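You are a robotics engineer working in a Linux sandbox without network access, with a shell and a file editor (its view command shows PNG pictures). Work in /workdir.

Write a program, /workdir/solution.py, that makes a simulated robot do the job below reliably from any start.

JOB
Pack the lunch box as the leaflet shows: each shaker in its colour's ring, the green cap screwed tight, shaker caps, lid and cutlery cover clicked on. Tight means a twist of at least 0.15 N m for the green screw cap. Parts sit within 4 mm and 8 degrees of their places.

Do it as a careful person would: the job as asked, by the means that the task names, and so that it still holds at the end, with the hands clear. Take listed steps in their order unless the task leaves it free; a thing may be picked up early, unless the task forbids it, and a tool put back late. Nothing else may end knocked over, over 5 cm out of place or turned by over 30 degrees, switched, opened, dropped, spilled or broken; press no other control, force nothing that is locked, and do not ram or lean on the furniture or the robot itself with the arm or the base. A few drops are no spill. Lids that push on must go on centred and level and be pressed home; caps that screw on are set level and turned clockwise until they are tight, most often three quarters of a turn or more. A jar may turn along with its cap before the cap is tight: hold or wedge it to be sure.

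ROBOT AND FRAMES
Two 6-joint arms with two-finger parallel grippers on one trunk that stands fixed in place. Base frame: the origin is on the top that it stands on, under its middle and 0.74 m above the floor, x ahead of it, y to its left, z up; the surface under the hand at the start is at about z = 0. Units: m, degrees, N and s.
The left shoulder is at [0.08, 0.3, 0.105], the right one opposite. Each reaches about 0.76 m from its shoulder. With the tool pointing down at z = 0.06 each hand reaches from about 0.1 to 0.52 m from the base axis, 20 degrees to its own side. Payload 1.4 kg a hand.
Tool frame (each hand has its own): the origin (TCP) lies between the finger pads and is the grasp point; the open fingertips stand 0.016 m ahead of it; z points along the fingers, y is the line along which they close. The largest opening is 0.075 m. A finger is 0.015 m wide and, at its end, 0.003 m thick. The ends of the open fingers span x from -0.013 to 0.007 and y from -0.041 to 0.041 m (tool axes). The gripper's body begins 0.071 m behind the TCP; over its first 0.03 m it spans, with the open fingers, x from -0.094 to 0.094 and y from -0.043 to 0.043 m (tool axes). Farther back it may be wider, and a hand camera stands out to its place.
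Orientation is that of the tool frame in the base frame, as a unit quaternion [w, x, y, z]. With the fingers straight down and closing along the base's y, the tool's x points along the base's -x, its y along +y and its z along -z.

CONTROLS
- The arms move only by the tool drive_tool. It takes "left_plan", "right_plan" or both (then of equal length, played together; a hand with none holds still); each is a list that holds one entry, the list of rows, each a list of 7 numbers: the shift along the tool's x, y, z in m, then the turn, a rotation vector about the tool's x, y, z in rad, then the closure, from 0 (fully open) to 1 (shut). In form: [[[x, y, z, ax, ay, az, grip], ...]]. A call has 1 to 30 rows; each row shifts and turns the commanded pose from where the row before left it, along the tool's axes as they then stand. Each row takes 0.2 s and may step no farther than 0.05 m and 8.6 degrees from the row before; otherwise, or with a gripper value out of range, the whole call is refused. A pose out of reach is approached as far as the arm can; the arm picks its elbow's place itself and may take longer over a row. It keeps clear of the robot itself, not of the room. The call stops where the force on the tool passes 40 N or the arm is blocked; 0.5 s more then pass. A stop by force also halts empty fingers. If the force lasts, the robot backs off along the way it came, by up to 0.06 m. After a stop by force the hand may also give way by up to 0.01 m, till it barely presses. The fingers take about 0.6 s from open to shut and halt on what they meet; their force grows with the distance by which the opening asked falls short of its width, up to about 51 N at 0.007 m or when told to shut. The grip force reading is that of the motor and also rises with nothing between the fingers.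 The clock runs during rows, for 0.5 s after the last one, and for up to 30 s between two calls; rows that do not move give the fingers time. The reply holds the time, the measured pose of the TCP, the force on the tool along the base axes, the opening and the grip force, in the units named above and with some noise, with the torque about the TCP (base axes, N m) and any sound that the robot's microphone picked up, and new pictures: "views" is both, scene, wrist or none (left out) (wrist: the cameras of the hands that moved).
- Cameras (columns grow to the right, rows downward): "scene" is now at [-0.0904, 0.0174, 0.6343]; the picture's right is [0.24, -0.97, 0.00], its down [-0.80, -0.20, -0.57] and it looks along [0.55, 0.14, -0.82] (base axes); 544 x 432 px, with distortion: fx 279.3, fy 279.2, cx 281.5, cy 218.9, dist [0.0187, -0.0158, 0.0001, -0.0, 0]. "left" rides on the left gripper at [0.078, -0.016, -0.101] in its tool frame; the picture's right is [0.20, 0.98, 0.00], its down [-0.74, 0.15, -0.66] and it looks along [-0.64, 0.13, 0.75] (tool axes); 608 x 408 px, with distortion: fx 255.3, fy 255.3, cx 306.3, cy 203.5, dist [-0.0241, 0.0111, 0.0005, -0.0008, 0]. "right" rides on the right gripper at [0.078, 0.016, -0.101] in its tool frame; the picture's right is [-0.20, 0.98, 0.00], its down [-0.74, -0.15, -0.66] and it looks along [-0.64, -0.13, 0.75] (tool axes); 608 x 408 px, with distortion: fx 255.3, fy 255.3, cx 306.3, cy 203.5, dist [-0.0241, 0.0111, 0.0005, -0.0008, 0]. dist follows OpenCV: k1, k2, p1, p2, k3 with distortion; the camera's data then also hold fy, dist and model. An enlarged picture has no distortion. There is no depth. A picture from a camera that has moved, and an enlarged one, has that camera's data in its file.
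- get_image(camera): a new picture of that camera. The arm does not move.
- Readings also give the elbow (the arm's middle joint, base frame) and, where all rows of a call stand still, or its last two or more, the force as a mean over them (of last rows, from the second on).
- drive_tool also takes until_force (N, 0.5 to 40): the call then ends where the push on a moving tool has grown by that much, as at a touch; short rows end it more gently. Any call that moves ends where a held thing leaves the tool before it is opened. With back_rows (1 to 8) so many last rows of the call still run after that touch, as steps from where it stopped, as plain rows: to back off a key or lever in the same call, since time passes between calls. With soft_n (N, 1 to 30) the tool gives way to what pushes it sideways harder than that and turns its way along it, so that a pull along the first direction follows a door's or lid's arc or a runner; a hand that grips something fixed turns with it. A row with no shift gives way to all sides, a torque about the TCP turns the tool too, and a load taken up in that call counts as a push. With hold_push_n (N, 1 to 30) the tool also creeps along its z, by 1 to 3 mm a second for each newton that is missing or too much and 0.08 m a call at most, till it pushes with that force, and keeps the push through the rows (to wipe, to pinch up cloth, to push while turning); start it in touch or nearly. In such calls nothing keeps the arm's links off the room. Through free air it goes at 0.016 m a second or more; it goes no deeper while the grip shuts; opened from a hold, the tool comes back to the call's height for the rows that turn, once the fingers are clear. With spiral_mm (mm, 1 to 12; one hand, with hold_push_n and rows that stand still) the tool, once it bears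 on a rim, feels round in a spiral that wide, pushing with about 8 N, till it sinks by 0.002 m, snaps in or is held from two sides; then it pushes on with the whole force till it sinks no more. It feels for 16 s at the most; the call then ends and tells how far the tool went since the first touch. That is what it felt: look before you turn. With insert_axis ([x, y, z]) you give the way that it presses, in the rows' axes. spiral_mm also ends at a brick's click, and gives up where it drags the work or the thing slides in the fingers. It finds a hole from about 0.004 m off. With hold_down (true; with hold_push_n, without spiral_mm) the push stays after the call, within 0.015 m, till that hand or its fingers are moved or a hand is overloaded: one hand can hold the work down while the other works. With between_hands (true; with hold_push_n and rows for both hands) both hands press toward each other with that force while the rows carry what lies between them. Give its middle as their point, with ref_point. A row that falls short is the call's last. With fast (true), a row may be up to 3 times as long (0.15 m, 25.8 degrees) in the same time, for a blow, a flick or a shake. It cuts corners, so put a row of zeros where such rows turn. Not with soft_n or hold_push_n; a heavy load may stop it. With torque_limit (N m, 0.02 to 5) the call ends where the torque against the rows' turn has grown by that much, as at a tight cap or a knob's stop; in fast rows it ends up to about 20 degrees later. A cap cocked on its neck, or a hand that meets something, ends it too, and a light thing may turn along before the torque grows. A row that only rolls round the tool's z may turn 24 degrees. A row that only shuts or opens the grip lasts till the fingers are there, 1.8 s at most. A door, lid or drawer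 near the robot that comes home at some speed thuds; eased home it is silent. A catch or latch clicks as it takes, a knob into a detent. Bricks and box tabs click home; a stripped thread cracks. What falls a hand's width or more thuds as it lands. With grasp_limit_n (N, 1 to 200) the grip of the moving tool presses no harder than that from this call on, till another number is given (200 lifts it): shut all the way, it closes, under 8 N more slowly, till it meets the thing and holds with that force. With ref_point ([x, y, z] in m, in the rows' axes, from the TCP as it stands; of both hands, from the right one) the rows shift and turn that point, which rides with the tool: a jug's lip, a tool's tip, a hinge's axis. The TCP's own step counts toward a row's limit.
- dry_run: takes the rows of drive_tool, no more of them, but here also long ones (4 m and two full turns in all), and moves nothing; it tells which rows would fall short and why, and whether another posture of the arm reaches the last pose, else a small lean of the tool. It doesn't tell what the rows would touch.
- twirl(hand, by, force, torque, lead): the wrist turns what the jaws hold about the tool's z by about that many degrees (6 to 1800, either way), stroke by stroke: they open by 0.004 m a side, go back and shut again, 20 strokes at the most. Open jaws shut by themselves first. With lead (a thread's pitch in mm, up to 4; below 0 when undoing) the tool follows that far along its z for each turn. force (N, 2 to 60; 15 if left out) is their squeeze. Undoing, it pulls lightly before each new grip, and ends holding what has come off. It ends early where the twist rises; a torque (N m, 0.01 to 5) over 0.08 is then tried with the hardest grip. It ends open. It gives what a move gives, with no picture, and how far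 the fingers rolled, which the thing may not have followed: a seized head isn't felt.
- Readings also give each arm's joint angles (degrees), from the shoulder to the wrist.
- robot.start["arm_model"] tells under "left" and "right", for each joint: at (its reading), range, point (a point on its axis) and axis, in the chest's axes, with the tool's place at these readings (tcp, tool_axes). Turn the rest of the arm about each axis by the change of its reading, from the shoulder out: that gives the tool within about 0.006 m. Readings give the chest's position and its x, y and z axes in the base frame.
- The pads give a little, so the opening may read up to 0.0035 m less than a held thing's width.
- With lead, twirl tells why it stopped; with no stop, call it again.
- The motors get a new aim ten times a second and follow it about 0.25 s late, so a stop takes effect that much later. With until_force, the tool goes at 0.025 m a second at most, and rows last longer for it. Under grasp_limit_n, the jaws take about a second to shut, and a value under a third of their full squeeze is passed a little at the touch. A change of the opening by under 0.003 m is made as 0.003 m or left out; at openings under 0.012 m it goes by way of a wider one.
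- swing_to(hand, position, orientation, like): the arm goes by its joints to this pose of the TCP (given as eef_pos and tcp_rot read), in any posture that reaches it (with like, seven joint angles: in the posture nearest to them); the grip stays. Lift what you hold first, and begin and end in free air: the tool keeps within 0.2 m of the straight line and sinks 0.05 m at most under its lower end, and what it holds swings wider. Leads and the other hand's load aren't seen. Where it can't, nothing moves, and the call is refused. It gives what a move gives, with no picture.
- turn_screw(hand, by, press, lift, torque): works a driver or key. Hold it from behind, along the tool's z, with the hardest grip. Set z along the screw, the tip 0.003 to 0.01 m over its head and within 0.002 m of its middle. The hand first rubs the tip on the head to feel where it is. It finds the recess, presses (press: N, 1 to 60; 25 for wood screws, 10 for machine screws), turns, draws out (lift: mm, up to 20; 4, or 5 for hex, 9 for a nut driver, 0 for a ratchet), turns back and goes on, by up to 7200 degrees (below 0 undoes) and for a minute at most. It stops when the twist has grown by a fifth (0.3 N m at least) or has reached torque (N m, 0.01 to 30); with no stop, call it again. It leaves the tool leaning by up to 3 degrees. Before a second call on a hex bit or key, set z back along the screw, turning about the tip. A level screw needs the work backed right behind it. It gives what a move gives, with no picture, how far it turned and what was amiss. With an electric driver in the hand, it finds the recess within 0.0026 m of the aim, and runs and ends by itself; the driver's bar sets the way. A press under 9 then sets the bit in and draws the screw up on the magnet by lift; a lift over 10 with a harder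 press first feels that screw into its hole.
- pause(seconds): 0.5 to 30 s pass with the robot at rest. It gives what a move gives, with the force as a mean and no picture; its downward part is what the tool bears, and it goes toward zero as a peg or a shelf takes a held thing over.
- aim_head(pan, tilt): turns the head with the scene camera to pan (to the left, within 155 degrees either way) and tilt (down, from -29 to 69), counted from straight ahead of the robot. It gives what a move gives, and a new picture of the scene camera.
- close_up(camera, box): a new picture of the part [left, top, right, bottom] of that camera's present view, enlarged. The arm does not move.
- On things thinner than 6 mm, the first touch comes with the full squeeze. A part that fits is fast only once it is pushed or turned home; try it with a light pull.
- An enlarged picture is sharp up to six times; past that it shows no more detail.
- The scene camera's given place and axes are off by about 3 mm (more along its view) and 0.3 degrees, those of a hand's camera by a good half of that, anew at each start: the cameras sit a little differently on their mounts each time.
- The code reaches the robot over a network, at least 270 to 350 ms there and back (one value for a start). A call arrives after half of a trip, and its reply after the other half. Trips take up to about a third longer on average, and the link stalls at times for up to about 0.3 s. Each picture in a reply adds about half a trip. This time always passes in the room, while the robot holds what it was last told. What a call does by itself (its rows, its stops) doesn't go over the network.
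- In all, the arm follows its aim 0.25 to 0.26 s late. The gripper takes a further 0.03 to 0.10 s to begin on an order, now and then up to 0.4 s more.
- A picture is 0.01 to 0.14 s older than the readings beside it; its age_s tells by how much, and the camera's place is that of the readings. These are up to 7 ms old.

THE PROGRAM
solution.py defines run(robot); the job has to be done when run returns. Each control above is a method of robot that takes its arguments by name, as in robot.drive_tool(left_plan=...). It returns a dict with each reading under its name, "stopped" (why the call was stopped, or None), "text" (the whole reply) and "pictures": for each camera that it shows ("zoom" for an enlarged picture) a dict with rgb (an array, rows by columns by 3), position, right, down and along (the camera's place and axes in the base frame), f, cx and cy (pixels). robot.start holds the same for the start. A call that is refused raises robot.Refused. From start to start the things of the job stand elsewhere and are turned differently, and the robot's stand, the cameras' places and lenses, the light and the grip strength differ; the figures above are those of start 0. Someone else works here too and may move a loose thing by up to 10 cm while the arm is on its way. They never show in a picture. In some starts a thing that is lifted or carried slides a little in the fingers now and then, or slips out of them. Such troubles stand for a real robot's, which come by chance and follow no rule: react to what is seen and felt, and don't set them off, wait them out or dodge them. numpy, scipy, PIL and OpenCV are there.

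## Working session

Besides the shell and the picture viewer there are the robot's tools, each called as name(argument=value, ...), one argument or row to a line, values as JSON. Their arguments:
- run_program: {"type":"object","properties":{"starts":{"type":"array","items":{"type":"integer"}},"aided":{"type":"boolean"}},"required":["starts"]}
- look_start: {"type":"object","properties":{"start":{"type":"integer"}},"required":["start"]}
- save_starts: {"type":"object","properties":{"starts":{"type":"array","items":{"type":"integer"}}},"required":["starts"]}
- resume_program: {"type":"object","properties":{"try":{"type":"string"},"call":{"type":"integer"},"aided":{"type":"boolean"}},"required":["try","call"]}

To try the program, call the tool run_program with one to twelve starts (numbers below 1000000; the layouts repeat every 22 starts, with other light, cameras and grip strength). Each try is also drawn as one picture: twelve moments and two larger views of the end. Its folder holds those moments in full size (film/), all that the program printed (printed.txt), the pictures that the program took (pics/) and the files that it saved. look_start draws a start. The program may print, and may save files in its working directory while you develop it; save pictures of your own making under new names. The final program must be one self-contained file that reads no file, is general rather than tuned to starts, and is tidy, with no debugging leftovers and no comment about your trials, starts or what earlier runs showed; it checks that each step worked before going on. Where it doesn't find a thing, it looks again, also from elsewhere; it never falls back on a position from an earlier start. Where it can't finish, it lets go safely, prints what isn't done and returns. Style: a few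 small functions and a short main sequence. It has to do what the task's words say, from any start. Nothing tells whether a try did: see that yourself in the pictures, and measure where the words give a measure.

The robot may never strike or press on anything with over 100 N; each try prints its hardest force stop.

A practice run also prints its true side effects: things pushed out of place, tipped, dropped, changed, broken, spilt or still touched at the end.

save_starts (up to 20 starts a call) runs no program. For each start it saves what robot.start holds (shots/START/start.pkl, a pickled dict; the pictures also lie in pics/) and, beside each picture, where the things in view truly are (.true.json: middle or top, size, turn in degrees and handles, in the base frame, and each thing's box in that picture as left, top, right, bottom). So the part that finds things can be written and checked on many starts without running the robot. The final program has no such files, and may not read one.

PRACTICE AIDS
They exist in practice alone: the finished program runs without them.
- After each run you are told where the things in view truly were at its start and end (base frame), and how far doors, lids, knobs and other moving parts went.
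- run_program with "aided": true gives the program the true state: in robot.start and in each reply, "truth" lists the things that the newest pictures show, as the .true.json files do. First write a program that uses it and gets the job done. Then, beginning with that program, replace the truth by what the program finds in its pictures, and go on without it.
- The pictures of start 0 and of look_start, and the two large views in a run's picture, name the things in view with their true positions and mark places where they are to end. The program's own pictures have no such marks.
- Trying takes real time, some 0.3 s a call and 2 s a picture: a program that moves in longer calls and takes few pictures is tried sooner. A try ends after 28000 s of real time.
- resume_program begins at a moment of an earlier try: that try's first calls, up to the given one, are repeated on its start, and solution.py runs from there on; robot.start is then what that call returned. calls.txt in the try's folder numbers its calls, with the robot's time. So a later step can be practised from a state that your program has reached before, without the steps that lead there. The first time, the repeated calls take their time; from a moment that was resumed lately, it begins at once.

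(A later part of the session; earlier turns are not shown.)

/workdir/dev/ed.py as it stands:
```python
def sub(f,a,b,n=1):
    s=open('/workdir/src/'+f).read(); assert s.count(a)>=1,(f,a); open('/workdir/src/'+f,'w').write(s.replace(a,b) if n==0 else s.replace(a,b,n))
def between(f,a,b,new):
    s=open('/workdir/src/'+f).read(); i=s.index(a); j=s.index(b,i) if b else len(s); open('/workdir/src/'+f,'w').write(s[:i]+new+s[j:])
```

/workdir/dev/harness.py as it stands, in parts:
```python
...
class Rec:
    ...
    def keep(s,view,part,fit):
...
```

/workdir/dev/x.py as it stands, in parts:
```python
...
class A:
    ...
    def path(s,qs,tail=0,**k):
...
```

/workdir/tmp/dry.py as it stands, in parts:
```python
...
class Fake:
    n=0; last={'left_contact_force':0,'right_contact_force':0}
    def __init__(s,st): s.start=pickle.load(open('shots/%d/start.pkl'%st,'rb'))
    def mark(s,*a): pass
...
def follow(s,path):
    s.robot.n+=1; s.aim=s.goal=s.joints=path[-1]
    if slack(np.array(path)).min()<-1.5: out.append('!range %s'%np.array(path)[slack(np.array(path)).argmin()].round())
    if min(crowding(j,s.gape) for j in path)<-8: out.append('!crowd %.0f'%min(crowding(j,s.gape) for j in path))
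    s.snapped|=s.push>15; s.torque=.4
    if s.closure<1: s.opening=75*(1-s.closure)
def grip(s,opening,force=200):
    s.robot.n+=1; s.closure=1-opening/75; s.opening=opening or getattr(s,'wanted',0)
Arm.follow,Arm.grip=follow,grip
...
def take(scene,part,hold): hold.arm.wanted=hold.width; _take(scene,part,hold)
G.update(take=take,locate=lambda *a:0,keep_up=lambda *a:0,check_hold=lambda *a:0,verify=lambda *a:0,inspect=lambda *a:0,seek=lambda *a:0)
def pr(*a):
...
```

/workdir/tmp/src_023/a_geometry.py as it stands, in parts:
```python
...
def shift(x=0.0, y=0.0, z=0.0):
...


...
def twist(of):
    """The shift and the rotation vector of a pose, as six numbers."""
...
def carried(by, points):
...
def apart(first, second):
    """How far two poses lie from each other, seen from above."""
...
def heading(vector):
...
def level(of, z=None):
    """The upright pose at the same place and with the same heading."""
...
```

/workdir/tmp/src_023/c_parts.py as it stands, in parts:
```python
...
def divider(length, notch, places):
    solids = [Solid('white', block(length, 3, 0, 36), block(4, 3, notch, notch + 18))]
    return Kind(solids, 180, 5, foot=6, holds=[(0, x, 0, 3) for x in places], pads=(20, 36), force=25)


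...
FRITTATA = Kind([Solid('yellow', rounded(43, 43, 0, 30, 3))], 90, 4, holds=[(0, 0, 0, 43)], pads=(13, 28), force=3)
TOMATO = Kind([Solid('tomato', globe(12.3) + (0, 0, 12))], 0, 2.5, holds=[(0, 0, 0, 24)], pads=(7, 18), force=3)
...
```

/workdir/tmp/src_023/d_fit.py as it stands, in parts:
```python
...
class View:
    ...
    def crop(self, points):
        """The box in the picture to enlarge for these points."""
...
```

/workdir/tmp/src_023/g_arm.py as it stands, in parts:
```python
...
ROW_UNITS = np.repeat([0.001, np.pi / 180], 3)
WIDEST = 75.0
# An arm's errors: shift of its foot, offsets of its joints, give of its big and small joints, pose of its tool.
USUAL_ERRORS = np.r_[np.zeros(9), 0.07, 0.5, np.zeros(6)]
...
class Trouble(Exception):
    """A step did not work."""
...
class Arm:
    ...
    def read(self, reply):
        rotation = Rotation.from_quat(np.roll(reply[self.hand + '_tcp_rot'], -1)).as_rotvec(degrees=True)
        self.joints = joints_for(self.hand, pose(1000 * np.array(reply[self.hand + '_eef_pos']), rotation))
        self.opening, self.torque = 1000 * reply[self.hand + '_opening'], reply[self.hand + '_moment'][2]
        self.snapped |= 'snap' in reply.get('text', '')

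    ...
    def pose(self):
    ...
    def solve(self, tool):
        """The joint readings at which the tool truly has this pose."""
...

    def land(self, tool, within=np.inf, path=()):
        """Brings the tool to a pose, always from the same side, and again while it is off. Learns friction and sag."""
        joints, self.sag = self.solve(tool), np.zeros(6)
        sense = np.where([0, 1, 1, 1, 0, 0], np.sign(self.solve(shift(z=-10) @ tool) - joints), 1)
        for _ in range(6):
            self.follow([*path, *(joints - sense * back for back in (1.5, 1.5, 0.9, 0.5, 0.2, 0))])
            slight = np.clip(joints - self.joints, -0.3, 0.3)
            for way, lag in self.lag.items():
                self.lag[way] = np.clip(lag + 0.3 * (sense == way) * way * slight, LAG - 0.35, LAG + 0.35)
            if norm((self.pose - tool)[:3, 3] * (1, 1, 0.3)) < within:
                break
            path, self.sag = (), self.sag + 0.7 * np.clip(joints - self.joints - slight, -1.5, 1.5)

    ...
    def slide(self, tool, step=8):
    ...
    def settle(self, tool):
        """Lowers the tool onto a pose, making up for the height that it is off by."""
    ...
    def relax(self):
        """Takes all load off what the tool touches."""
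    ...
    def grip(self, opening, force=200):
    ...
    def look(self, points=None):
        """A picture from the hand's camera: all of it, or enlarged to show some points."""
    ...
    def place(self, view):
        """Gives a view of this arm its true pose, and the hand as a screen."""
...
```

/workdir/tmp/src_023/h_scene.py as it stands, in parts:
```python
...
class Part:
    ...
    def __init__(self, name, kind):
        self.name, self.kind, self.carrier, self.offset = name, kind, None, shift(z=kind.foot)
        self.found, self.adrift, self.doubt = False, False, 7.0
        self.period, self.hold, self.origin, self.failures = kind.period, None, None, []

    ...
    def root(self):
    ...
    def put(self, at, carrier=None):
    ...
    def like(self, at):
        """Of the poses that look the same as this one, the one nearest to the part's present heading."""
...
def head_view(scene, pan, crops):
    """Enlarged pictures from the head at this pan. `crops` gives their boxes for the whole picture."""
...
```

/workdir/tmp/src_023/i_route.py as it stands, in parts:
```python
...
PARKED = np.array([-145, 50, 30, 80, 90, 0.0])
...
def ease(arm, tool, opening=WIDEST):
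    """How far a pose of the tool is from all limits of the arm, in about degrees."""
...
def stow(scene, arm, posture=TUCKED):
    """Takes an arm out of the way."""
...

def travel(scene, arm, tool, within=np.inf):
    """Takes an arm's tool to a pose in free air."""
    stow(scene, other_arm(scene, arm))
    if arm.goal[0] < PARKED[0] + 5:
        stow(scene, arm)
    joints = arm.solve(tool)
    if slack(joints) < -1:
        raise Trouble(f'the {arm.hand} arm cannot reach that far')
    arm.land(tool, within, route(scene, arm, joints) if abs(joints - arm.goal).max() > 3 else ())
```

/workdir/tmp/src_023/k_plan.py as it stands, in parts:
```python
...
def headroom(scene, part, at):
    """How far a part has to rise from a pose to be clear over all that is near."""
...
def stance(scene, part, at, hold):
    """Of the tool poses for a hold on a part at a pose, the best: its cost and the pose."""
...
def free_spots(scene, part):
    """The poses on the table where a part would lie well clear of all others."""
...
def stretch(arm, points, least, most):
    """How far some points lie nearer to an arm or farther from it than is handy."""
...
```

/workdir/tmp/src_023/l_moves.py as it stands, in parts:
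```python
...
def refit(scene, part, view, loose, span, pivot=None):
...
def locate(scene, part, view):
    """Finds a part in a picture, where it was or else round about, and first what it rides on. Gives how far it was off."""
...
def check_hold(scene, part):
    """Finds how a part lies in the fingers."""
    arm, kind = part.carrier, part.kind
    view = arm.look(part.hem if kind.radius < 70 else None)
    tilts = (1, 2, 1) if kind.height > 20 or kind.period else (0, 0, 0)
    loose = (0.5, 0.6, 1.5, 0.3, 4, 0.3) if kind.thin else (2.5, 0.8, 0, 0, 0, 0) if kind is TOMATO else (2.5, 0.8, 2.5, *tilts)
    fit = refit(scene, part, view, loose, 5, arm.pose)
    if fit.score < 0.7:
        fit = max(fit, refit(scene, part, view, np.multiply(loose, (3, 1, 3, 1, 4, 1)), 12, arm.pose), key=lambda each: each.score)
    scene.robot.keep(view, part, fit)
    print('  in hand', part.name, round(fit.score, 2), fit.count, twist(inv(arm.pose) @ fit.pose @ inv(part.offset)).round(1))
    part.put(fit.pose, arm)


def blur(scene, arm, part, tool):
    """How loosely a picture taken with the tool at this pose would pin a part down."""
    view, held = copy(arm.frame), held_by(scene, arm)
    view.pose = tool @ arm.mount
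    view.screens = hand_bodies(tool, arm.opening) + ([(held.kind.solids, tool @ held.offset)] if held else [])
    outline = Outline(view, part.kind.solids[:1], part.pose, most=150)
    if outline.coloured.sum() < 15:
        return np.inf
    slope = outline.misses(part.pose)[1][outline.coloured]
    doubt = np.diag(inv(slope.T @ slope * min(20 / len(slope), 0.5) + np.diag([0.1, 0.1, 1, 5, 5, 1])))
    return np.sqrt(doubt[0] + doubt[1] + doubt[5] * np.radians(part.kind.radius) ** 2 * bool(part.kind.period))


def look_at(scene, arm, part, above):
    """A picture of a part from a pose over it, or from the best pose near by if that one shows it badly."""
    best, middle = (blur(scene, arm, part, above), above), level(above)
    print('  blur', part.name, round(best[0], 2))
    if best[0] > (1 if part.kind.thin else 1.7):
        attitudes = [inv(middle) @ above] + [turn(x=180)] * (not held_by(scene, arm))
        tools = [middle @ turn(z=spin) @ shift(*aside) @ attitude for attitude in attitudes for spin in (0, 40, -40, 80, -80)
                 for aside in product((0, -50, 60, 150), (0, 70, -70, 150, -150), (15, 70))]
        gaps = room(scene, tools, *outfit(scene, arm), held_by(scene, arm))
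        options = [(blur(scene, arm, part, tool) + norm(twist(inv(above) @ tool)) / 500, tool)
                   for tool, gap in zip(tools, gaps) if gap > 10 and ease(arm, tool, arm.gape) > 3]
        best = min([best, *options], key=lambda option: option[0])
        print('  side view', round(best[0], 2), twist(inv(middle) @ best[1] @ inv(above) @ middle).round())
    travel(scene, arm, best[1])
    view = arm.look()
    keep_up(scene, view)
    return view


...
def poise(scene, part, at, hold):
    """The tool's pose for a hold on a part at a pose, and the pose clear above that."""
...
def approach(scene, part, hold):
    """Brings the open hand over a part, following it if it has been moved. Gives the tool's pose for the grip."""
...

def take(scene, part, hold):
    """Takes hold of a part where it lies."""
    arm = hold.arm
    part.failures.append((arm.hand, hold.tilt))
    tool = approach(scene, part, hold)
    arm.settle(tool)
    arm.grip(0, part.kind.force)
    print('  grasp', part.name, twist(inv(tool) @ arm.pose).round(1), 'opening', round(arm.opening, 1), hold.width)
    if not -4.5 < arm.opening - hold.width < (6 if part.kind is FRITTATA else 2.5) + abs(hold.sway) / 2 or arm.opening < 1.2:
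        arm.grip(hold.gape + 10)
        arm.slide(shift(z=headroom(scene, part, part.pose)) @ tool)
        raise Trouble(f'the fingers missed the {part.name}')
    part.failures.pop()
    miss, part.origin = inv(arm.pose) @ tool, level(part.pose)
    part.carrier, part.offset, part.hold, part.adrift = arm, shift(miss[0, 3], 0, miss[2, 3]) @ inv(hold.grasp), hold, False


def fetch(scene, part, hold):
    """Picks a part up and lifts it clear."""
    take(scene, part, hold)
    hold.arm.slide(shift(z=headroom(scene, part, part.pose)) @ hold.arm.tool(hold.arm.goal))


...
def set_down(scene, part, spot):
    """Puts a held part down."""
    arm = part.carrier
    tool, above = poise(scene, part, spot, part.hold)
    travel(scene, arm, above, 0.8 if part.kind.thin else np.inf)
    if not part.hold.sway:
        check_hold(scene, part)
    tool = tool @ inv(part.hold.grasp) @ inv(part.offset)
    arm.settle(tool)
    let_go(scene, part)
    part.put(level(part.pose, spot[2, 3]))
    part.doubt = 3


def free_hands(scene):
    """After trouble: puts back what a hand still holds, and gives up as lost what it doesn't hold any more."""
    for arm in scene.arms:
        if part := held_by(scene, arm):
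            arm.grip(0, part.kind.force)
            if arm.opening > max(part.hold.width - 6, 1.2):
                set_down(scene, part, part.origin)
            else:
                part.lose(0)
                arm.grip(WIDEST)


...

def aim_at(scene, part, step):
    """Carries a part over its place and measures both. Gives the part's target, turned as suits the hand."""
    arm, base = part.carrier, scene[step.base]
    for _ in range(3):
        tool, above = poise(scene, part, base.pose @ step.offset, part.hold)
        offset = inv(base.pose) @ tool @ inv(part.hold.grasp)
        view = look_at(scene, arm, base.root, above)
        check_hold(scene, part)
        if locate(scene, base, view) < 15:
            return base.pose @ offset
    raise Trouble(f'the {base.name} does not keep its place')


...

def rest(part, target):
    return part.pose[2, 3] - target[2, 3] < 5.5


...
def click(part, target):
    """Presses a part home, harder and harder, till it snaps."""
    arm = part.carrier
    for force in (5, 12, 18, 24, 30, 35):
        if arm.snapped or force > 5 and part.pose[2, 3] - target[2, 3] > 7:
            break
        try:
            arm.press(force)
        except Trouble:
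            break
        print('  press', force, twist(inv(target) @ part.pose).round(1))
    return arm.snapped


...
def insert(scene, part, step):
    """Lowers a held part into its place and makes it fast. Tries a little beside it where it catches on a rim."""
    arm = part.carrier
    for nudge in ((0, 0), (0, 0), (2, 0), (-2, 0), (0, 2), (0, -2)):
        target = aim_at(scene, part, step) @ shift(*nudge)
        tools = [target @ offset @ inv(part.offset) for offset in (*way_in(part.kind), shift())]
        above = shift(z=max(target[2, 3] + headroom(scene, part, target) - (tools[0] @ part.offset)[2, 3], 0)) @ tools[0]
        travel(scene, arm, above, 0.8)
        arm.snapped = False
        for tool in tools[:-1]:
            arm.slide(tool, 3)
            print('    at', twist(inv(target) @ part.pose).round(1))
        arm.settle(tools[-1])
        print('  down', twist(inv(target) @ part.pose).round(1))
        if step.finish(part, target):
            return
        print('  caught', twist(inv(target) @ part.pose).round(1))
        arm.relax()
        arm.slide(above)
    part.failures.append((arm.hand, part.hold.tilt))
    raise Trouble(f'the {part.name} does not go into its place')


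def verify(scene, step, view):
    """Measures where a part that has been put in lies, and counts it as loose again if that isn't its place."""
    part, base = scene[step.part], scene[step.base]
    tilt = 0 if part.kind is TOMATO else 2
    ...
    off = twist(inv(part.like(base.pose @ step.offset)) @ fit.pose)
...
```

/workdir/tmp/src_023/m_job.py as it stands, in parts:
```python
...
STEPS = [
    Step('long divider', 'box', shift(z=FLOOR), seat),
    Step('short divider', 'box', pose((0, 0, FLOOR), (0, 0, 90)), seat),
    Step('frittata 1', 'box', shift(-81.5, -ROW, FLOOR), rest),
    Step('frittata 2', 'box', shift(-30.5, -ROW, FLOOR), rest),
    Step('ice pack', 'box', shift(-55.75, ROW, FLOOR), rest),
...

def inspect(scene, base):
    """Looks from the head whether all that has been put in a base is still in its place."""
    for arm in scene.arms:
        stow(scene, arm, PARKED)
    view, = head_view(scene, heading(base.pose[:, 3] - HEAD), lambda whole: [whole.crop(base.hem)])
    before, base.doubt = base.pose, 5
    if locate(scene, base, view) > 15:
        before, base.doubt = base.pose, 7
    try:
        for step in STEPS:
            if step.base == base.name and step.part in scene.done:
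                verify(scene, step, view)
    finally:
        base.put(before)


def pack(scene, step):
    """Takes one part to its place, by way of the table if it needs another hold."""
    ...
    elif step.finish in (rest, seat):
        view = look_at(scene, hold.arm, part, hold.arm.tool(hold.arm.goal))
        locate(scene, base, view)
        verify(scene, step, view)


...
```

```bash
cd /workdir; python3 - <<'E'
import sys; sys.path.insert(0,'dev')
from ed import *
A,C,I,L,M='g_arm.py','c_parts.py','i_route.py','l_moves.py','m_job.py'
sub(C,"holds=[(0, x, 0, 3) for x in places], pads=(20, 36), force=25)","holds=[(0, x, 0, 3) for x in places], pads=(18, 36))")
sub(A,"WIDEST = 75.0\n","WIDEST, SINK = 75.0, (0, 0, -10)\n")
sub(A,"""        self.snapped |= 'snap'""","""        self.grasping = reply[self.hand + '_grasp_force'] > 1
        self.snapped |= 'snap'""")
between(A,"    def land(","        for _ in range(6):",'''    def land(self, tool, within, path, onward):
        """Brings the tool to a pose, each joint the way that it will go on, and again while it is off. Learns friction."""
        joints, self.sag = self.solve(tool), np.zeros(6)
        sense = np.where(self.solve(shift(*onward) @ tool) - joints < -0.1, -1, 1)
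''')
sub(I,"def travel(scene, arm, tool, within=np.inf):\n    \"\"\"Takes an arm's tool to a pose in free air.\"\"\"","def travel(scene, arm, tool, within=np.inf, onward=SINK):\n    \"\"\"Takes an arm's tool to a pose in free air, from which it is to go on in some direction.\"\"\"")
sub(I,"> 3 else ())","> 3 else (), onward)")
between(L,"    loose = (0.5, 0.6, 1.5,","def blur(",'''    loose = (2.5, 0.8, 0, 0, 0, 0) if kind is TOMATO else (2.5, 0.8, 2.5, *tilts)
    fit = refit(scene, part, view, loose, 5, arm.pose)
    if fit.score < 0.7:
        wide = refit(scene, part, view, np.multiply(loose, (3, 1, 3, 1, 4, 1)), 12, arm.pose)
        fit = wide if wide.score > max(fit.score + 0.2, 0.65) else fit
    scene.robot.keep(view, part, fit)
    print('  in hand', part.name, round(fit.score, 2), fit.count, twist(inv(arm.pose) @ fit.pose @ inv(part.offset)).round(1))
    part.put(fit.pose, arm)


def sight_along(scene, part):
    """Finds the line of a held divider. Gives whether that is as it was; it seems to shift when the divider slides."""
    arm, before = part.carrier, part.pose
    shown = carried(arm.pose, [(45, 0, 0), (8, 0, 0), (68, 0, 0), (8, 0, 35)])
    view = arm.look(shown)
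    fit = refit(scene, part, view, (0, 1, 0, 0.3, 0, 0.5), 4, arm.pose)
    aside = (carried(inv(before), shown[0]) - carried(inv(fit.pose), shown[0]))[1]
    scene.robot.keep(view, part, fit)
    print('  along', part.name, round(fit.score, 2), fit.count, round(aside, 2), twist(inv(before) @ fit.pose).round(1))
    part.put(fit.pose, arm)
    return fit.score > 0.6 and abs(aside) < 0.45


''')
sub(L,"def look_at(scene, arm, part, above):","def look_at(scene, arm, part, above, onward=SINK):")
sub(L,"    best, middle = (blur(scene, arm, part, above), above), level(above)\n","    best, middle = (blur(scene, arm, part, above) if ease(arm, above, arm.gape) > 0 else np.inf, above), level(above)\n")
sub(L,"    travel(scene, arm, best[1])\n","    travel(scene, arm, best[1], onward=onward)\n")
between(L,"def take(scene","def fetch(",'''def clasp(part, hold):
    """Closes the fingers on a part, on a soft one only a little past its width. Gives whether they have it."""
    arm, kind = hold.arm, part.kind
    arm.grip(hold.width - 2.2 if kind.soft else 0, kind.force)
    return arm.grasping and arm.opening > max(hold.width - 4.5, 1.2)


def attach(scene, part, hold, tool):
    """Counts a part as held, by fingers that were to close at the pose `tool`."""
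    miss = inv(hold.arm.pose) @ tool
    part.carrier, part.offset, part.hold, part.adrift = hold.arm, shift(miss[0, 3], 0, miss[2, 3]) @ inv(hold.grasp), hold, False
    if part.kind.thin:
        sight_along(scene, part)


def take(scene, part, hold):
    """Takes hold of a part where it lies."""
    arm = hold.arm
    part.failures.append((arm.hand, hold.tilt))
    tool = approach(scene, part, hold)
    arm.settle(tool)
    caught = clasp(part, hold)
    print('  grasp', part.name, twist(inv(tool) @ arm.pose).round(1), 'opening', round(arm.opening, 1), hold.width, arm.robot.last[arm.hand + '_grasp_force'])
    if not caught or arm.opening > hold.width + (6 if part.kind is FRITTATA else 2.5) + abs(hold.sway) / 2:
        arm.grip(hold.gape + 10)
        arm.slide(shift(z=headroom(scene, part, part.pose)) @ tool)
        raise Trouble(f'the fingers missed the {part.name}')
    part.failures.pop()
    part.origin = level(part.pose)
    attach(scene, part, hold, tool)


''')
sub(L,"    if not part.hold.sway:\n        check_hold","    if not part.hold.sway and not part.kind.thin:\n        check_hold")
sub(L,'''def free_hands(scene):''','''def regrip(scene, part):
    """Stands a divider that has slid in the fingers on the table, which sets it level, and takes it anew."""
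    arm, hold = part.carrier, part.hold
    spots = sorted(free_spots(scene, part), key=lambda spot: stretch(arm, spot[:3, 3], 250, 370) + 0.1 * apart(spot, part.pose))
    if not spots:
        raise Trouble(f'there is no room to take the {part.name} anew')
    tool, above = poise(scene, part, min(spots[:40], key=lambda spot: stance(scene, part, spot, hold)[0]), hold)
    print('  regrip', twist(tool @ inv(hold.grasp)).round())
    part.put(shift(z=-35) @ part.pose, arm)
    arm.slide(shift(z=35) @ arm.tool(arm.goal))
    travel(scene, arm, shift(z=25) @ above)
    arm.slide(shift(z=-3) @ tool, 4)
    arm.relax()
    arm.grip(13)
    arm.settle(tool)
    clasp(part, hold)
    attach(scene, part, hold, tool)
    arm.slide(above)


def free_hands(scene):''')
sub(L,'''            arm.grip(0, part.kind.force)
            if arm.opening > max(part.hold.width - 6, 1.2):
''','''            if clasp(part, part.hold):
''')
between(L,"def aim_at(","def rest(",'''def slant(part, target):
    """The direction in which a part goes in at first."""
    return target[:3, :3] @ (5.5 * part.kind.thin, 0, -10)


def aim_at(scene, part, step):
    """Carries a part over its place and measures both. Gives the part's target, turned as suits the hand."""
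    arm, base = part.carrier, scene[step.base]
    for _ in range(4):
        tool, above = poise(scene, part, base.pose @ step.offset, part.hold)
        offset = inv(base.pose) @ tool @ inv(part.hold.grasp)
        view = look_at(scene, arm, base.root, above, slant(part, base.pose @ offset))
        if not part.kind.thin:
            check_hold(scene, part)
        if locate(scene, base, view) < 15:
            if not part.kind.thin or sight_along(scene, part):
                return base.pose @ offset
            regrip(scene, part)
    raise Trouble(f'the {part.name} cannot be lined up with the {base.name}')


def way_in(kind):
    """The poses, from its target, that a part goes through. A divider dips one end in and draws the box along by it,
    which leaves room for the other end."""
    if not kind.thin:
        return [shift(z=6)]
    dip = np.degrees(6 / kind.radius)
    return [pose((x, 0, z), (0, share * dip, 0)) for x, z, share in ((-5, 48.4, 1), (7.6, 25.4, 1), (6, 16, 0.3), (2, 6, 0))]


''')
sub(L,"for force in (5, 12, 18, 24, 30, 35):","for force in (5, 12, 18, 24, 30, 35, 41):")
sub(L,"        travel(scene, arm, above, 0.8)\n        arm.snapped","        travel(scene, arm, above, 0.8, slant(part, target))\n        arm.snapped")
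sub(L,'''        arm.slide(above)
    part.failures.append''','''        arm.slide(above)
        scene[step.base].root.doubt = 4
        if part.kind.thin:
            regrip(scene, part)
    part.failures.append''')
between(L,"def verify(",None,'''def measure(scene, step, view):
    """Where a picture shows a part that has been put in, and whether that is off its place."""
    part, base = scene[step.part], scene[step.base]
    tilt = 0 if part.kind is TOMATO else 2
    fit = refit(scene, part, view, (2.5, 2.5, 1, tilt, tilt, 4 if part.kind.period else 0), 6)
    off = twist(inv(part.like(base.pose @ step.offset)) @ fit.pose)
    print('  verify', part.name, round(fit.score, 2), fit.count, off.round(1))
    if fit.count < 25:
        return part.pose, False
    return fit.pose, fit.score < 0.35 or norm(off[:3]) > 3.3 or norm(off[3:]) > 6.5


def verify(scene, step):
    """Looks at a part with the hand that put it in, and counts it as loose again if it isn't in its place."""
    part, base = scene[step.part], scene[step.base]
    view = look_at(scene, part.hold.arm, part, base.pose @ part.lookout)
    locate(scene, base, view)
    at, amiss = measure(scene, step, view)
    if amiss:
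        at, amiss = measure(scene, step, part.hold.arm.look(part.hem))
    if amiss:
        scene.done.discard(part.name)
        part.put(at)
        part.adrift, part.doubt = True, 5
        raise Trouble(f'the {part.name} does not sit right')
    if step.finish is rest:
        part.put(level(at), base)
''')
between(M,"def inspect(","def pack(",'''def inspect(scene, base):
    """Looks from the head whether what lies loose in a base is still in its place, and closer where it seems not to be."""
    for arm in scene.arms:
        stow(scene, arm, PARKED)
    view, = head_view(scene, heading(base.pose[:, 3] - HEAD), lambda whole: [whole.crop(base.hem)])
    before, base.doubt = base.pose, 5
    moved = locate(scene, base, view) > 15
    doubtful = [step for step in STEPS if step.base == base.name and step.finish is rest and measure(scene, step, view)[1]]
    base.put(base.pose if moved else before)
    base.doubt = 7 if moved else 2
    for step in doubtful:
        verify(scene, step)


''')
sub(M,'''        view = look_at(scene, hold.arm, part, hold.arm.tool(hold.arm.goal))
        locate(scene, base, view)
        verify(scene, step, view)
''','''        part.lookout = inv(base.pose) @ hold.arm.tool(hold.arm.goal)
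        verify(scene, step)
''')
sub('h_scene.py',"self.period, self.hold, self.origin, self.failures = kind.period, None, None, []","self.period, self.hold, self.origin, self.lookout, self.failures = kind.period, None, None, None, []")
E
sed -i "s/s.snapped|=s.push>15;/s.snapped|=s.push>15; s.grasping=True;/; s/check_hold=lambda \*a:0,/check_hold=lambda *a:0,sight_along=lambda *a:1,/; s/s.opening=opening or getattr(s,'wanted',0)/s.opening=opening or getattr(s,'wanted',0); s.grasping=True/; s/last={'left_contact_force':0,/last={'left_grasp_force':0,'right_grasp_force':0,'left_contact_force':0,/" tmp/dry.py; python3 tmp/dry.py 13
```

```text
13 [203. 458. -94.] 18s 373 calls !!room [-48. -36.   0.  -0.   0.  50.] [66.  0.] left 0 | longD 3 l0.0 | shortD 2 l0.0 | F1 4 l12.0 | F2 4 l0.0 | ice pack 18 l24.14* | ice pack 4 l0.0 | T1 1 l0.0 | T2 1 l0.0 | T3 15 l0.0 | pepper 2 l0.0 | salt 0 l0.0 | pot 2 l0.0 | black cap 2 l-12.0 | white cap 0 l0.0 | green cap 1 l0.0 | lid 1 l-12.0 | spoon 22 l24.0 | fork 19 l12.0 !!draw 5.75 [-46.  54.  56.  24.  93. -87.] [476. 805.  55.] [-99. -47.] | cover 10 l45.0
```

```bash
cd /workdir; python3 - <<'E'
import sys; sys.path.insert(0,'dev')
from ed import *
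sub('l_moves.py','''    part.put(shift(z=-35) @ part.pose, arm)
    arm.slide(shift(z=35) @ arm.tool(arm.goal))
    travel(scene, arm, shift(z=25) @ above)
''','''    arm.slide(shift(z=35) @ arm.tool(arm.goal))
    travel(scene, arm, shift(z=85) @ tool)
''')
E
free -m; rm -rf tmp/src_024; cp -r src tmp/src_024
```

```text
               total        used        free      shared  buff/cache   available
Mem:            3984         360        3451          13         412        3624
Swap:              0           0           0
```

run_program(
  starts=[57,48,24,23,28,32,33],
  aided=true,
)

```text
start 57: the program ran to its end; ended at 1002 s after 424 calls; force stops 0; side effects: none; picture: runs/024_start57/film.png
truly, at the start (base frame, m): lunch box middle [0.195, 0.459, 0.021], turned -94.0 degrees; long divider middle [0.489, 0.422, 0.024], turned -83.0 degrees; short divider middle [0.445, 0.416, 0.024], turned -83.0 degrees; ice pack middle [0.589, 0.123, 0.018], turned 92.0 degrees; frittata square middle [0.37, 0.3, 0.021], turned -44.0 degrees; frittata square middle [0.403, 0.111, 0.015], turned -163.0 degrees; orange tomato middle [0.319, 0.191, 0.012], turned 17.0 degrees; orange tomato middle [0.39, 0.204, 0.018], turned -67.0 degrees; orange tomato middle [0.229, 0.082, 0.012], turned 163.0 degrees; dressing pot middle [0.256, 0.214, 0.022], turned -126.0 degrees; salt shaker middle [0.18, 0.051, 0.022], turned 51.0 degrees; pepper shaker middle [0.252, 0.286, 0.022], turned 22.0 degrees; travel fork middle [0.365, 0.674, 0.016], turned -118.0 degrees; travel spoon middle [0.412, 0.65, 0.016], turned -118.0 degrees; green screw cap middle [0.072, 0.13, 0.008], turned -111.0 degrees; white shaker cap middle [0.313, 0.457, 0.006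], turned -139.0 degrees
truly, at the end (base frame, m): long divider middle [0.529, 0.434, 0.006], turned -89.0 degrees; short divider middle [0.444, 0.416, 0.024], turned -82.0 degrees; ice pack middle [0.589, 0.123, 0.018], turned 92.0 degrees; frittata square middle [0.37, 0.3, 0.021], turned -44.0 degrees; frittata square middle [0.403, 0.111, 0.015], turned -163.0 degrees; orange tomato middle [0.319, 0.191, 0.012], turned 17.0 degrees; orange tomato middle [0.39, 0.204, 0.018], turned -67.0 degrees; orange tomato middle [0.229, 0.082, 0.012], turned 163.0 degrees; dressing pot middle [0.256, 0.214, 0.022], turned -126.0 degrees; salt shaker middle [0.18, 0.051, 0.022], turned 51.0 degrees; pepper shaker middle [0.252, 0.286, 0.022], turned 22.0 degrees; green screw cap middle [0.072, 0.13, 0.008], turned -111.0 degrees; black shaker cap middle [0.507, 0.057, 0.006], turned -174.0 degrees; tomato dish middle [0.24, -0.665, 0.005], turned -90.0 degrees; serving platter middle [0.365, -0.39, 0.008], turned -90.0 degrees
calls 424 t 1001.9 cpu 84 MB 285

start 48: the program ran to its end; ended at 1698 s after 775 calls; force stops 0; side effects: none; picture: runs/024_start48/film.png
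truly, at the start (base frame, m): lunch box middle [0.323, -0.131, 0.021], turned -89.0 degrees; long divider middle [0.481, -0.174, 0.024], turned -83.0 degrees; short divider middle [0.437, -0.179, 0.024], turned -83.0 degrees; ice pack middle [0.291, -0.365, 0.018], turned -176.0 degrees; frittata square middle [0.414, -0.292, 0.019], turned 11.0 degrees; frittata square middle [0.343, -0.516, 0.015], turned -14.0 degrees; orange tomato middle [0.406, -0.363, 0.018], turned 130.0 degrees; orange tomato middle [0.309, -0.305, 0.012], turned -150.0 degrees; orange tomato middle [0.55, -0.412, 0.012], turned 149.0 degrees; dressing pot middle [0.104, -0.026, 0.022], turned 83.0 degrees; salt shaker middle [0.082, -0.518, 0.022], turned -61.0 degrees; pepper shaker middle [0.246, -0.465, 0.022], turned 57.0 degrees; travel fork middle [0.421, 0.079, 0.016], turned -92.0 degrees; travel spoon middle [0.474, 0.077, 0.016], turned -92.0 degrees; green screw cap middle [0.146, -0.41, 0.008], turned -77.0 degrees; white shaker cap middle [0.528, -0.525, 0.006], turned -170.0 degrees
truly, at the end (base frame, m): lunch box middle [0.321, -0.13, 0.021], turned -89.0 degrees; travel fork middle [0.307, -0.131, 0.063], turned -88.0 degrees; travel spoon middle [0.334, -0.132, 0.063], turned -89.0 degrees; lunch box lid middle [0.321, -0.13, 0.054], turned 91.0 degrees; cutlery cover middle [0.321, -0.13, 0.077], turned -88.0 degrees; frittata wedge middle [0.272, -0.62, 0.025], turned 0.0 degrees; frittata wedge middle [0.272, -0.7, 0.025], turned 0.0 degrees; frittata wedge middle [0.404, -0.62, 0.025], turned 180.0 degrees; frittata wedge middle [0.272, -0.78, 0.025], turned 0.0 degrees; frittata board middle [0.338, -0.7, 0.006], turned -90.0 degrees; frittata wedge middle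 [0.404, -0.7, 0.025], turned 180.0 degrees; frittata plate middle [0.4, -0.385, 0.003], turned -90.0 degrees
truly, parts that move: green gift box right lid wing turns from 90 (shut) to 0 (open) degrees: 0 at the start, 0 to 0 on the way, 0 at the end
calls 775 t 1698.0 cpu 99 MB 297

start 24: the program ran to its end; ended at 1432 s after 675 calls; force stops 0; side effects: none; picture: runs/024_start24/film.png
truly, at the start (base frame, m): lunch box middle [0.235, 0.328, 0.021], turned 179.0 degrees; long divider middle [0.453, 0.25, 0.024], turned -94.0 degrees; short divider middle [0.409, 0.253, 0.024], turned -94.0 degrees; ice pack middle [0.256, 0.108, 0.018], turned -172.0 degrees; frittata square middle [0.41, 0.077, 0.021], turned 55.0 degrees; frittata square middle [0.448, -0.128, 0.015], turned -24.0 degrees; orange tomato middle [0.301, -0.075, 0.012], turned 170.0 degrees; orange tomato middle [0.41, -0.034, 0.018], turned 26.0 degrees; orange tomato middle [0.228, -0.035, 0.012], turned -118.0 degrees; dressing pot middle [0.104, -0.038, 0.022], turned -5.0 degrees; salt shaker middle [0.18, 0.171, 0.022], turned 127.0 degrees; pepper shaker middle [0.335, 0.188, 0.022], turned -166.0 degrees; travel fork middle [0.374, 0.486, 0.016], turned -54.0 degrees; travel spoon middle [0.416, 0.517, 0.016], turned -54.0 degrees; green screw cap middle [0.304, 0.027, 0.008], turned -95.0 degrees; white shaker cap middle [0.09, 0.139, 0.006], turned 111.0 degrees
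truly, at the end (base frame, m): lunch box middle [0.274, 0.324, 0.021], turned -94.0 degrees; travel fork middle [0.26, 0.324, 0.063], turned -94.0 degrees; travel spoon middle [0.287, 0.322, 0.063], turned -94.0 degrees; lunch box lid middle [0.274, 0.324, 0.054], turned -94.0 degrees; cutlery cover middle [0.274, 0.324, 0.077], turned 86.0 degrees; frittata wedge middle [0.272, -0.38, 0.025], turned 0.0 degrees; serving platter middle [0.365, -0.59, 0.008], turned -90.0 degrees; frittata wedge middle [0.272, -0.3, 0.025], turned 0.0 degrees; cutlery rest middle [0.394, 0.504, 0.006], turned -54.0 degrees; frittata wedge middle [0.404, -0.38, 0.025], turned 180.0 degrees
calls 675 t 1431.9 cpu 88 MB 291

start 23: the program ran to its end; ended at 1670 s after 787 calls; force stops 0; side effects: none; picture: runs/024_start23/film.png
truly, at the start (base frame, m): lunch box middle [0.306, 0.266, 0.021], turned -87.0 degrees; long divider middle [0.487, 0.261, 0.024], turned -100.0 degrees; short divider middle [0.443, 0.268, 0.024], turned -100.0 degrees; ice pack middle [0.302, -0.003, 0.018], turned -110.0 degrees; frittata square middle [0.251, 0.101, 0.015], turned 41.0 degrees; frittata square middle [0.355, -0.144, 0.015], turned -114.0 degrees; orange tomato middle [0.418, 0.142, 0.012], turned -32.0 degrees; orange tomato middle [0.484, 0.101, 0.018], turned -19.0 degrees; orange tomato middle [0.375, -0.027, 0.018], turned -167.0 degrees; dressing pot middle [0.086, 0.125, 0.022], turned 34.0 degrees; salt shaker middle [0.285, -0.127, 0.022], turned 106.0 degrees; pepper shaker middle [0.183, 0.112, 0.022], turned -82.0 degrees; travel fork middle [0.411, 0.468, 0.016], turned -91.0 degrees; travel spoon middle [0.464, 0.467, 0.016], turned -91.0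 degrees; green screw cap middle [0.135, -0.139, 0.008], turned 99.0 degrees; white shaker cap middle [0.539, -0.104, 0.006], turned -162.0 degrees
truly, at the end (base frame, m): lunch box middle [0.304, 0.267, 0.021], turned -86.0 degrees; travel fork middle [0.291, 0.266, 0.063], turned -86.0 degrees; travel spoon middle [0.317, 0.269, 0.063], turned -86.0 degrees; lunch box lid middle [0.304, 0.267, 0.054], turned -86.0 degrees; cutlery cover middle [0.304, 0.267, 0.077], turned 94.0 degrees; frittata wedge middle [0.272, -0.38, 0.025], turned 0.0 degrees; serving platter middle [0.365, -0.59, 0.008], turned -90.0 degrees; frittata wedge middle [0.272, -0.3, 0.025], turned 0.0 degrees; frittata wedge middle [0.404, -0.38, 0.025], turned 180.0 degrees
calls 787 t 1669.8 cpu 103 MB 295

start 28: the program ran to its end; ended at 639 s after 257 calls; force stops 0; side effects: none; picture: runs/024_start28/film.png
truly, at the start (base frame, m): lunch box middle [0.251, 0.362, 0.021], turned 132.0 degrees; long divider middle [0.483, 0.363, 0.024], turned -84.0 degrees; short divider middle [0.439, 0.358, 0.024], turned -84.0 degrees; ice pack middle [0.172, 0.15, 0.018], turned -169.0 degrees; frittata square middle [0.381, 0.096, 0.021], turned -40.0 degrees; frittata square middle [0.463, -0.032, 0.015], turned 157.0 degrees; orange tomato middle [0.469, 0.131, 0.018], turned 25.0 degrees; orange tomato middle [0.644, 0.079, 0.012], turned -162.0 degrees; orange tomato middle [0.425, 0.237, 0.012], turned -26.0 degrees; dressing pot middle [0.285, -0.048, 0.022], turned 94.0 degrees; salt shaker middle [0.063, 0.064, 0.022], turned 171.0 degrees; pepper shaker middle [0.124, -0.032, 0.022], turned -144.0 degrees; travel fork middle [0.416, 0.583, 0.016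], turned -87.0 degrees; travel spoon middle [0.469, 0.586, 0.016], turned -87.0 degrees; green screw cap middle [0.332, 0.19, 0.008], turned -88.0 degrees; white shaker cap middle [0.275, 0.078, 0.006], turned -115.0 degrees
truly, at the end (base frame, m): long divider middle [0.519, 0.368, 0.011], turned -85.0 degrees; ice pack middle [0.172, 0.15, 0.018], turned -169.0 degrees; frittata square middle [0.381, 0.096, 0.021], turned -40.0 degrees; frittata square middle [0.463, -0.032, 0.015], turned 157.0 degrees; orange tomato middle [0.469, 0.131, 0.018], turned 25.0 degrees; orange tomato middle [0.644, 0.079, 0.012], turned -162.0 degrees; orange tomato middle [0.425, 0.237, 0.012], turned -26.0 degrees; dressing pot middle [0.285, -0.048, 0.022], turned 94.0 degrees; salt shaker middle [0.063, 0.064, 0.022], turned 171.0 degrees; pepper shaker middle [0.124, -0.032, 0.022], turned -144.0 degrees; travel spoon middle [0.469, 0.586, 0.016], turned -87.0 degrees; green screw cap middle [0.332, 0.19, 0.008], turned -88.0 degrees; white shaker cap middle [0.275, 0.078, 0.006], turned -115.0 degrees; black shaker cap middle [0.529, 0.001, 0.006], turned -173.0 degrees; tomato dish middle [0.24, -0.765, 0.005], turned -90.0 degrees; serving platter middle [0.365, -0.49, 0.008], turned -90.0 degrees
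calls 257 t 638.6 cpu 54 MB 279

start 32: the program ran to its end; ended at 1380 s after 613 calls; force stops 0; side effects: none; picture: runs/024_start32/film.png
truly, at the start (base frame, m): lunch box middle [0.292, 0.152, 0.021], turned -89.0 degrees; long divider middle [0.502, 0.14, 0.024], turned -84.0 degrees; short divider middle [0.458, 0.135, 0.024], turned -84.0 degrees; ice pack middle [0.277, -0.083, 0.018], turned -99.0 degrees; frittata square middle [0.562, -0.211, 0.015], turned -156.0 degrees; frittata square middle [0.41, 0.046, 0.015], turned -3.0 degrees; orange tomato middle [0.077, 0.041, 0.012], turned -155.0 degrees; orange tomato middle [0.507, -0.044, 0.018], turned -38.0 degrees; orange tomato middle [0.43, -0.238, 0.012], turned 21.0 degrees; dressing pot middle [0.117, -0.108, 0.022], turned 65.0 degrees; salt shaker middle [0.159, 0.146, 0.022], turned 16.0 degrees; pepper shaker middle [0.282, -0.004, 0.022], turned 26.0 degrees; travel fork middle [0.454, 0.36, 0.016], turned -85.0 degrees; travel spoon middle [0.506, 0.365, 0.016], turned -85.0 degrees; green screw cap middle [0.17, -0.206, 0.008], turned -71.0 degrees; white shaker cap middle [0.231, -0.234, 0.006], turned -77.0 degrees
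truly, at the end (base frame, m): lunch box middle [0.288, 0.15, 0.021], turned -90.0 degrees; travel fork middle [0.274, 0.15, 0.063], turned -90.0 degrees; travel spoon middle [0.3, 0.15, 0.063], turned -90.0 degrees; lunch box lid middle [0.288, 0.15, 0.054], turned 90.0 degrees; cutlery cover middle [0.288, 0.15, 0.077], turned -89.0 degrees; frittata wedge middle [0.272, -0.48, 0.025], turned 0.0 degrees; frittata wedge middle [0.272, -0.4, 0.025], turned 0.0 degrees; frittata wedge middle [0.404, -0.48, 0.025], turned 180.0 degrees; frittata wedge middle [0.272, -0.32, 0.025], turned 0.0 degrees; frittata board middle [0.338, -0.4, 0.006], turned -90.0 degrees; serving platter middle [0.365, -0.69, 0.008], turned -90.0 degrees; frittata wedge middle [0.404, -0.4, 0.025], turned 180.0 degrees; pepper tin middle [0.16, 0.845, 0.009], turned 4.0 degrees
calls 613 t 1380.2 cpu 89 MB 291

start 33: the program ran to its end; ended at 876 s after 362 calls; force stops 0; side effects: lb tomato0 broken; picture: runs/024_start33/film.png
truly, at the start (base frame, m): lunch box middle [0.305, 0.039, 0.021], turned -93.0 degrees; long divider middle [0.492, 0.08, 0.024], turned -85.0 degrees; short divider middle [0.448, 0.076, 0.024], turned -85.0 degrees; ice pack middle [0.13, -0.087, 0.018], turned 91.0 degrees; frittata square middle [0.233, -0.154, 0.015], turned 39.0 degrees; frittata square middle [0.371, -0.177, 0.021], turned 88.0 degrees; orange tomato middle [0.616, -0.272, 0.012], turned 40.0 degrees; orange tomato middle [0.286, -0.221, 0.012], turned 77.0 degrees; orange tomato middle [0.418, -0.24, 0.018], turned 146.0 degrees; dressing pot middle [0.152, 0.072, 0.022], turned 98.0 degrees; salt shaker middle [0.315, -0.134, 0.022], turned 76.0 degrees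; pepper shaker middle [0.55, -0.279, 0.022], turned -56.0 degrees; travel fork middle [0.429, 0.279, 0.016], turned -92.0 degrees; travel spoon middle [0.482, 0.278, 0.016], turned -92.0 degrees; green screw cap middle [0.202, -0.31, 0.008], turned 2.0 degrees; white shaker cap middle [0.269, -0.321, 0.006], turned 24.0 degrees
truly, at the end (base frame, m): lunch box middle [0.306, 0.039, 0.021], turned -93.0 degrees; long divider middle [0.306, 0.039, 0.022], turned -93.0 degrees; short divider middle [0.307, 0.039, 0.022], turned -2.0 degrees; ice pack middle [0.343, 0.093, 0.022], turned 87.0 degrees; frittata square middle [0.271, 0.07, 0.019], turned 87.0 degrees; frittata square middle [0.273, 0.121, 0.019], turned 177.0 degrees; orange tomato middle [0.534, -0.27, 0.01], turned -172.0 degrees; orange tomato middle [0.265, -0.049, 0.016], turned 150.0 degrees; orange tomato middle [0.41, -0.239, 0.018], turned 142.0 degrees; dressing pot middle [0.152, 0.072, 0.022], turned 98.0 degrees; salt shaker middle [0.315, -0.134, 0.022], turned 76.0 degrees; pepper shaker middle [0.507, -0.295, 0.01], turned -89.0 degrees; green screw cap middle [0.202, -0.31, 0.008], turned 2.0 degrees; white shaker cap middle [0.269, -0.321, 0.006], turned 24.0 degrees; black shaker cap middle [0.48, -0.319, 0.006], turned 95.0 degrees; frittata board middle [0.338, -0.5, 0.006], turned -90.0 degrees
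calls 362 t 875.5 cpu 90 MB 283
```

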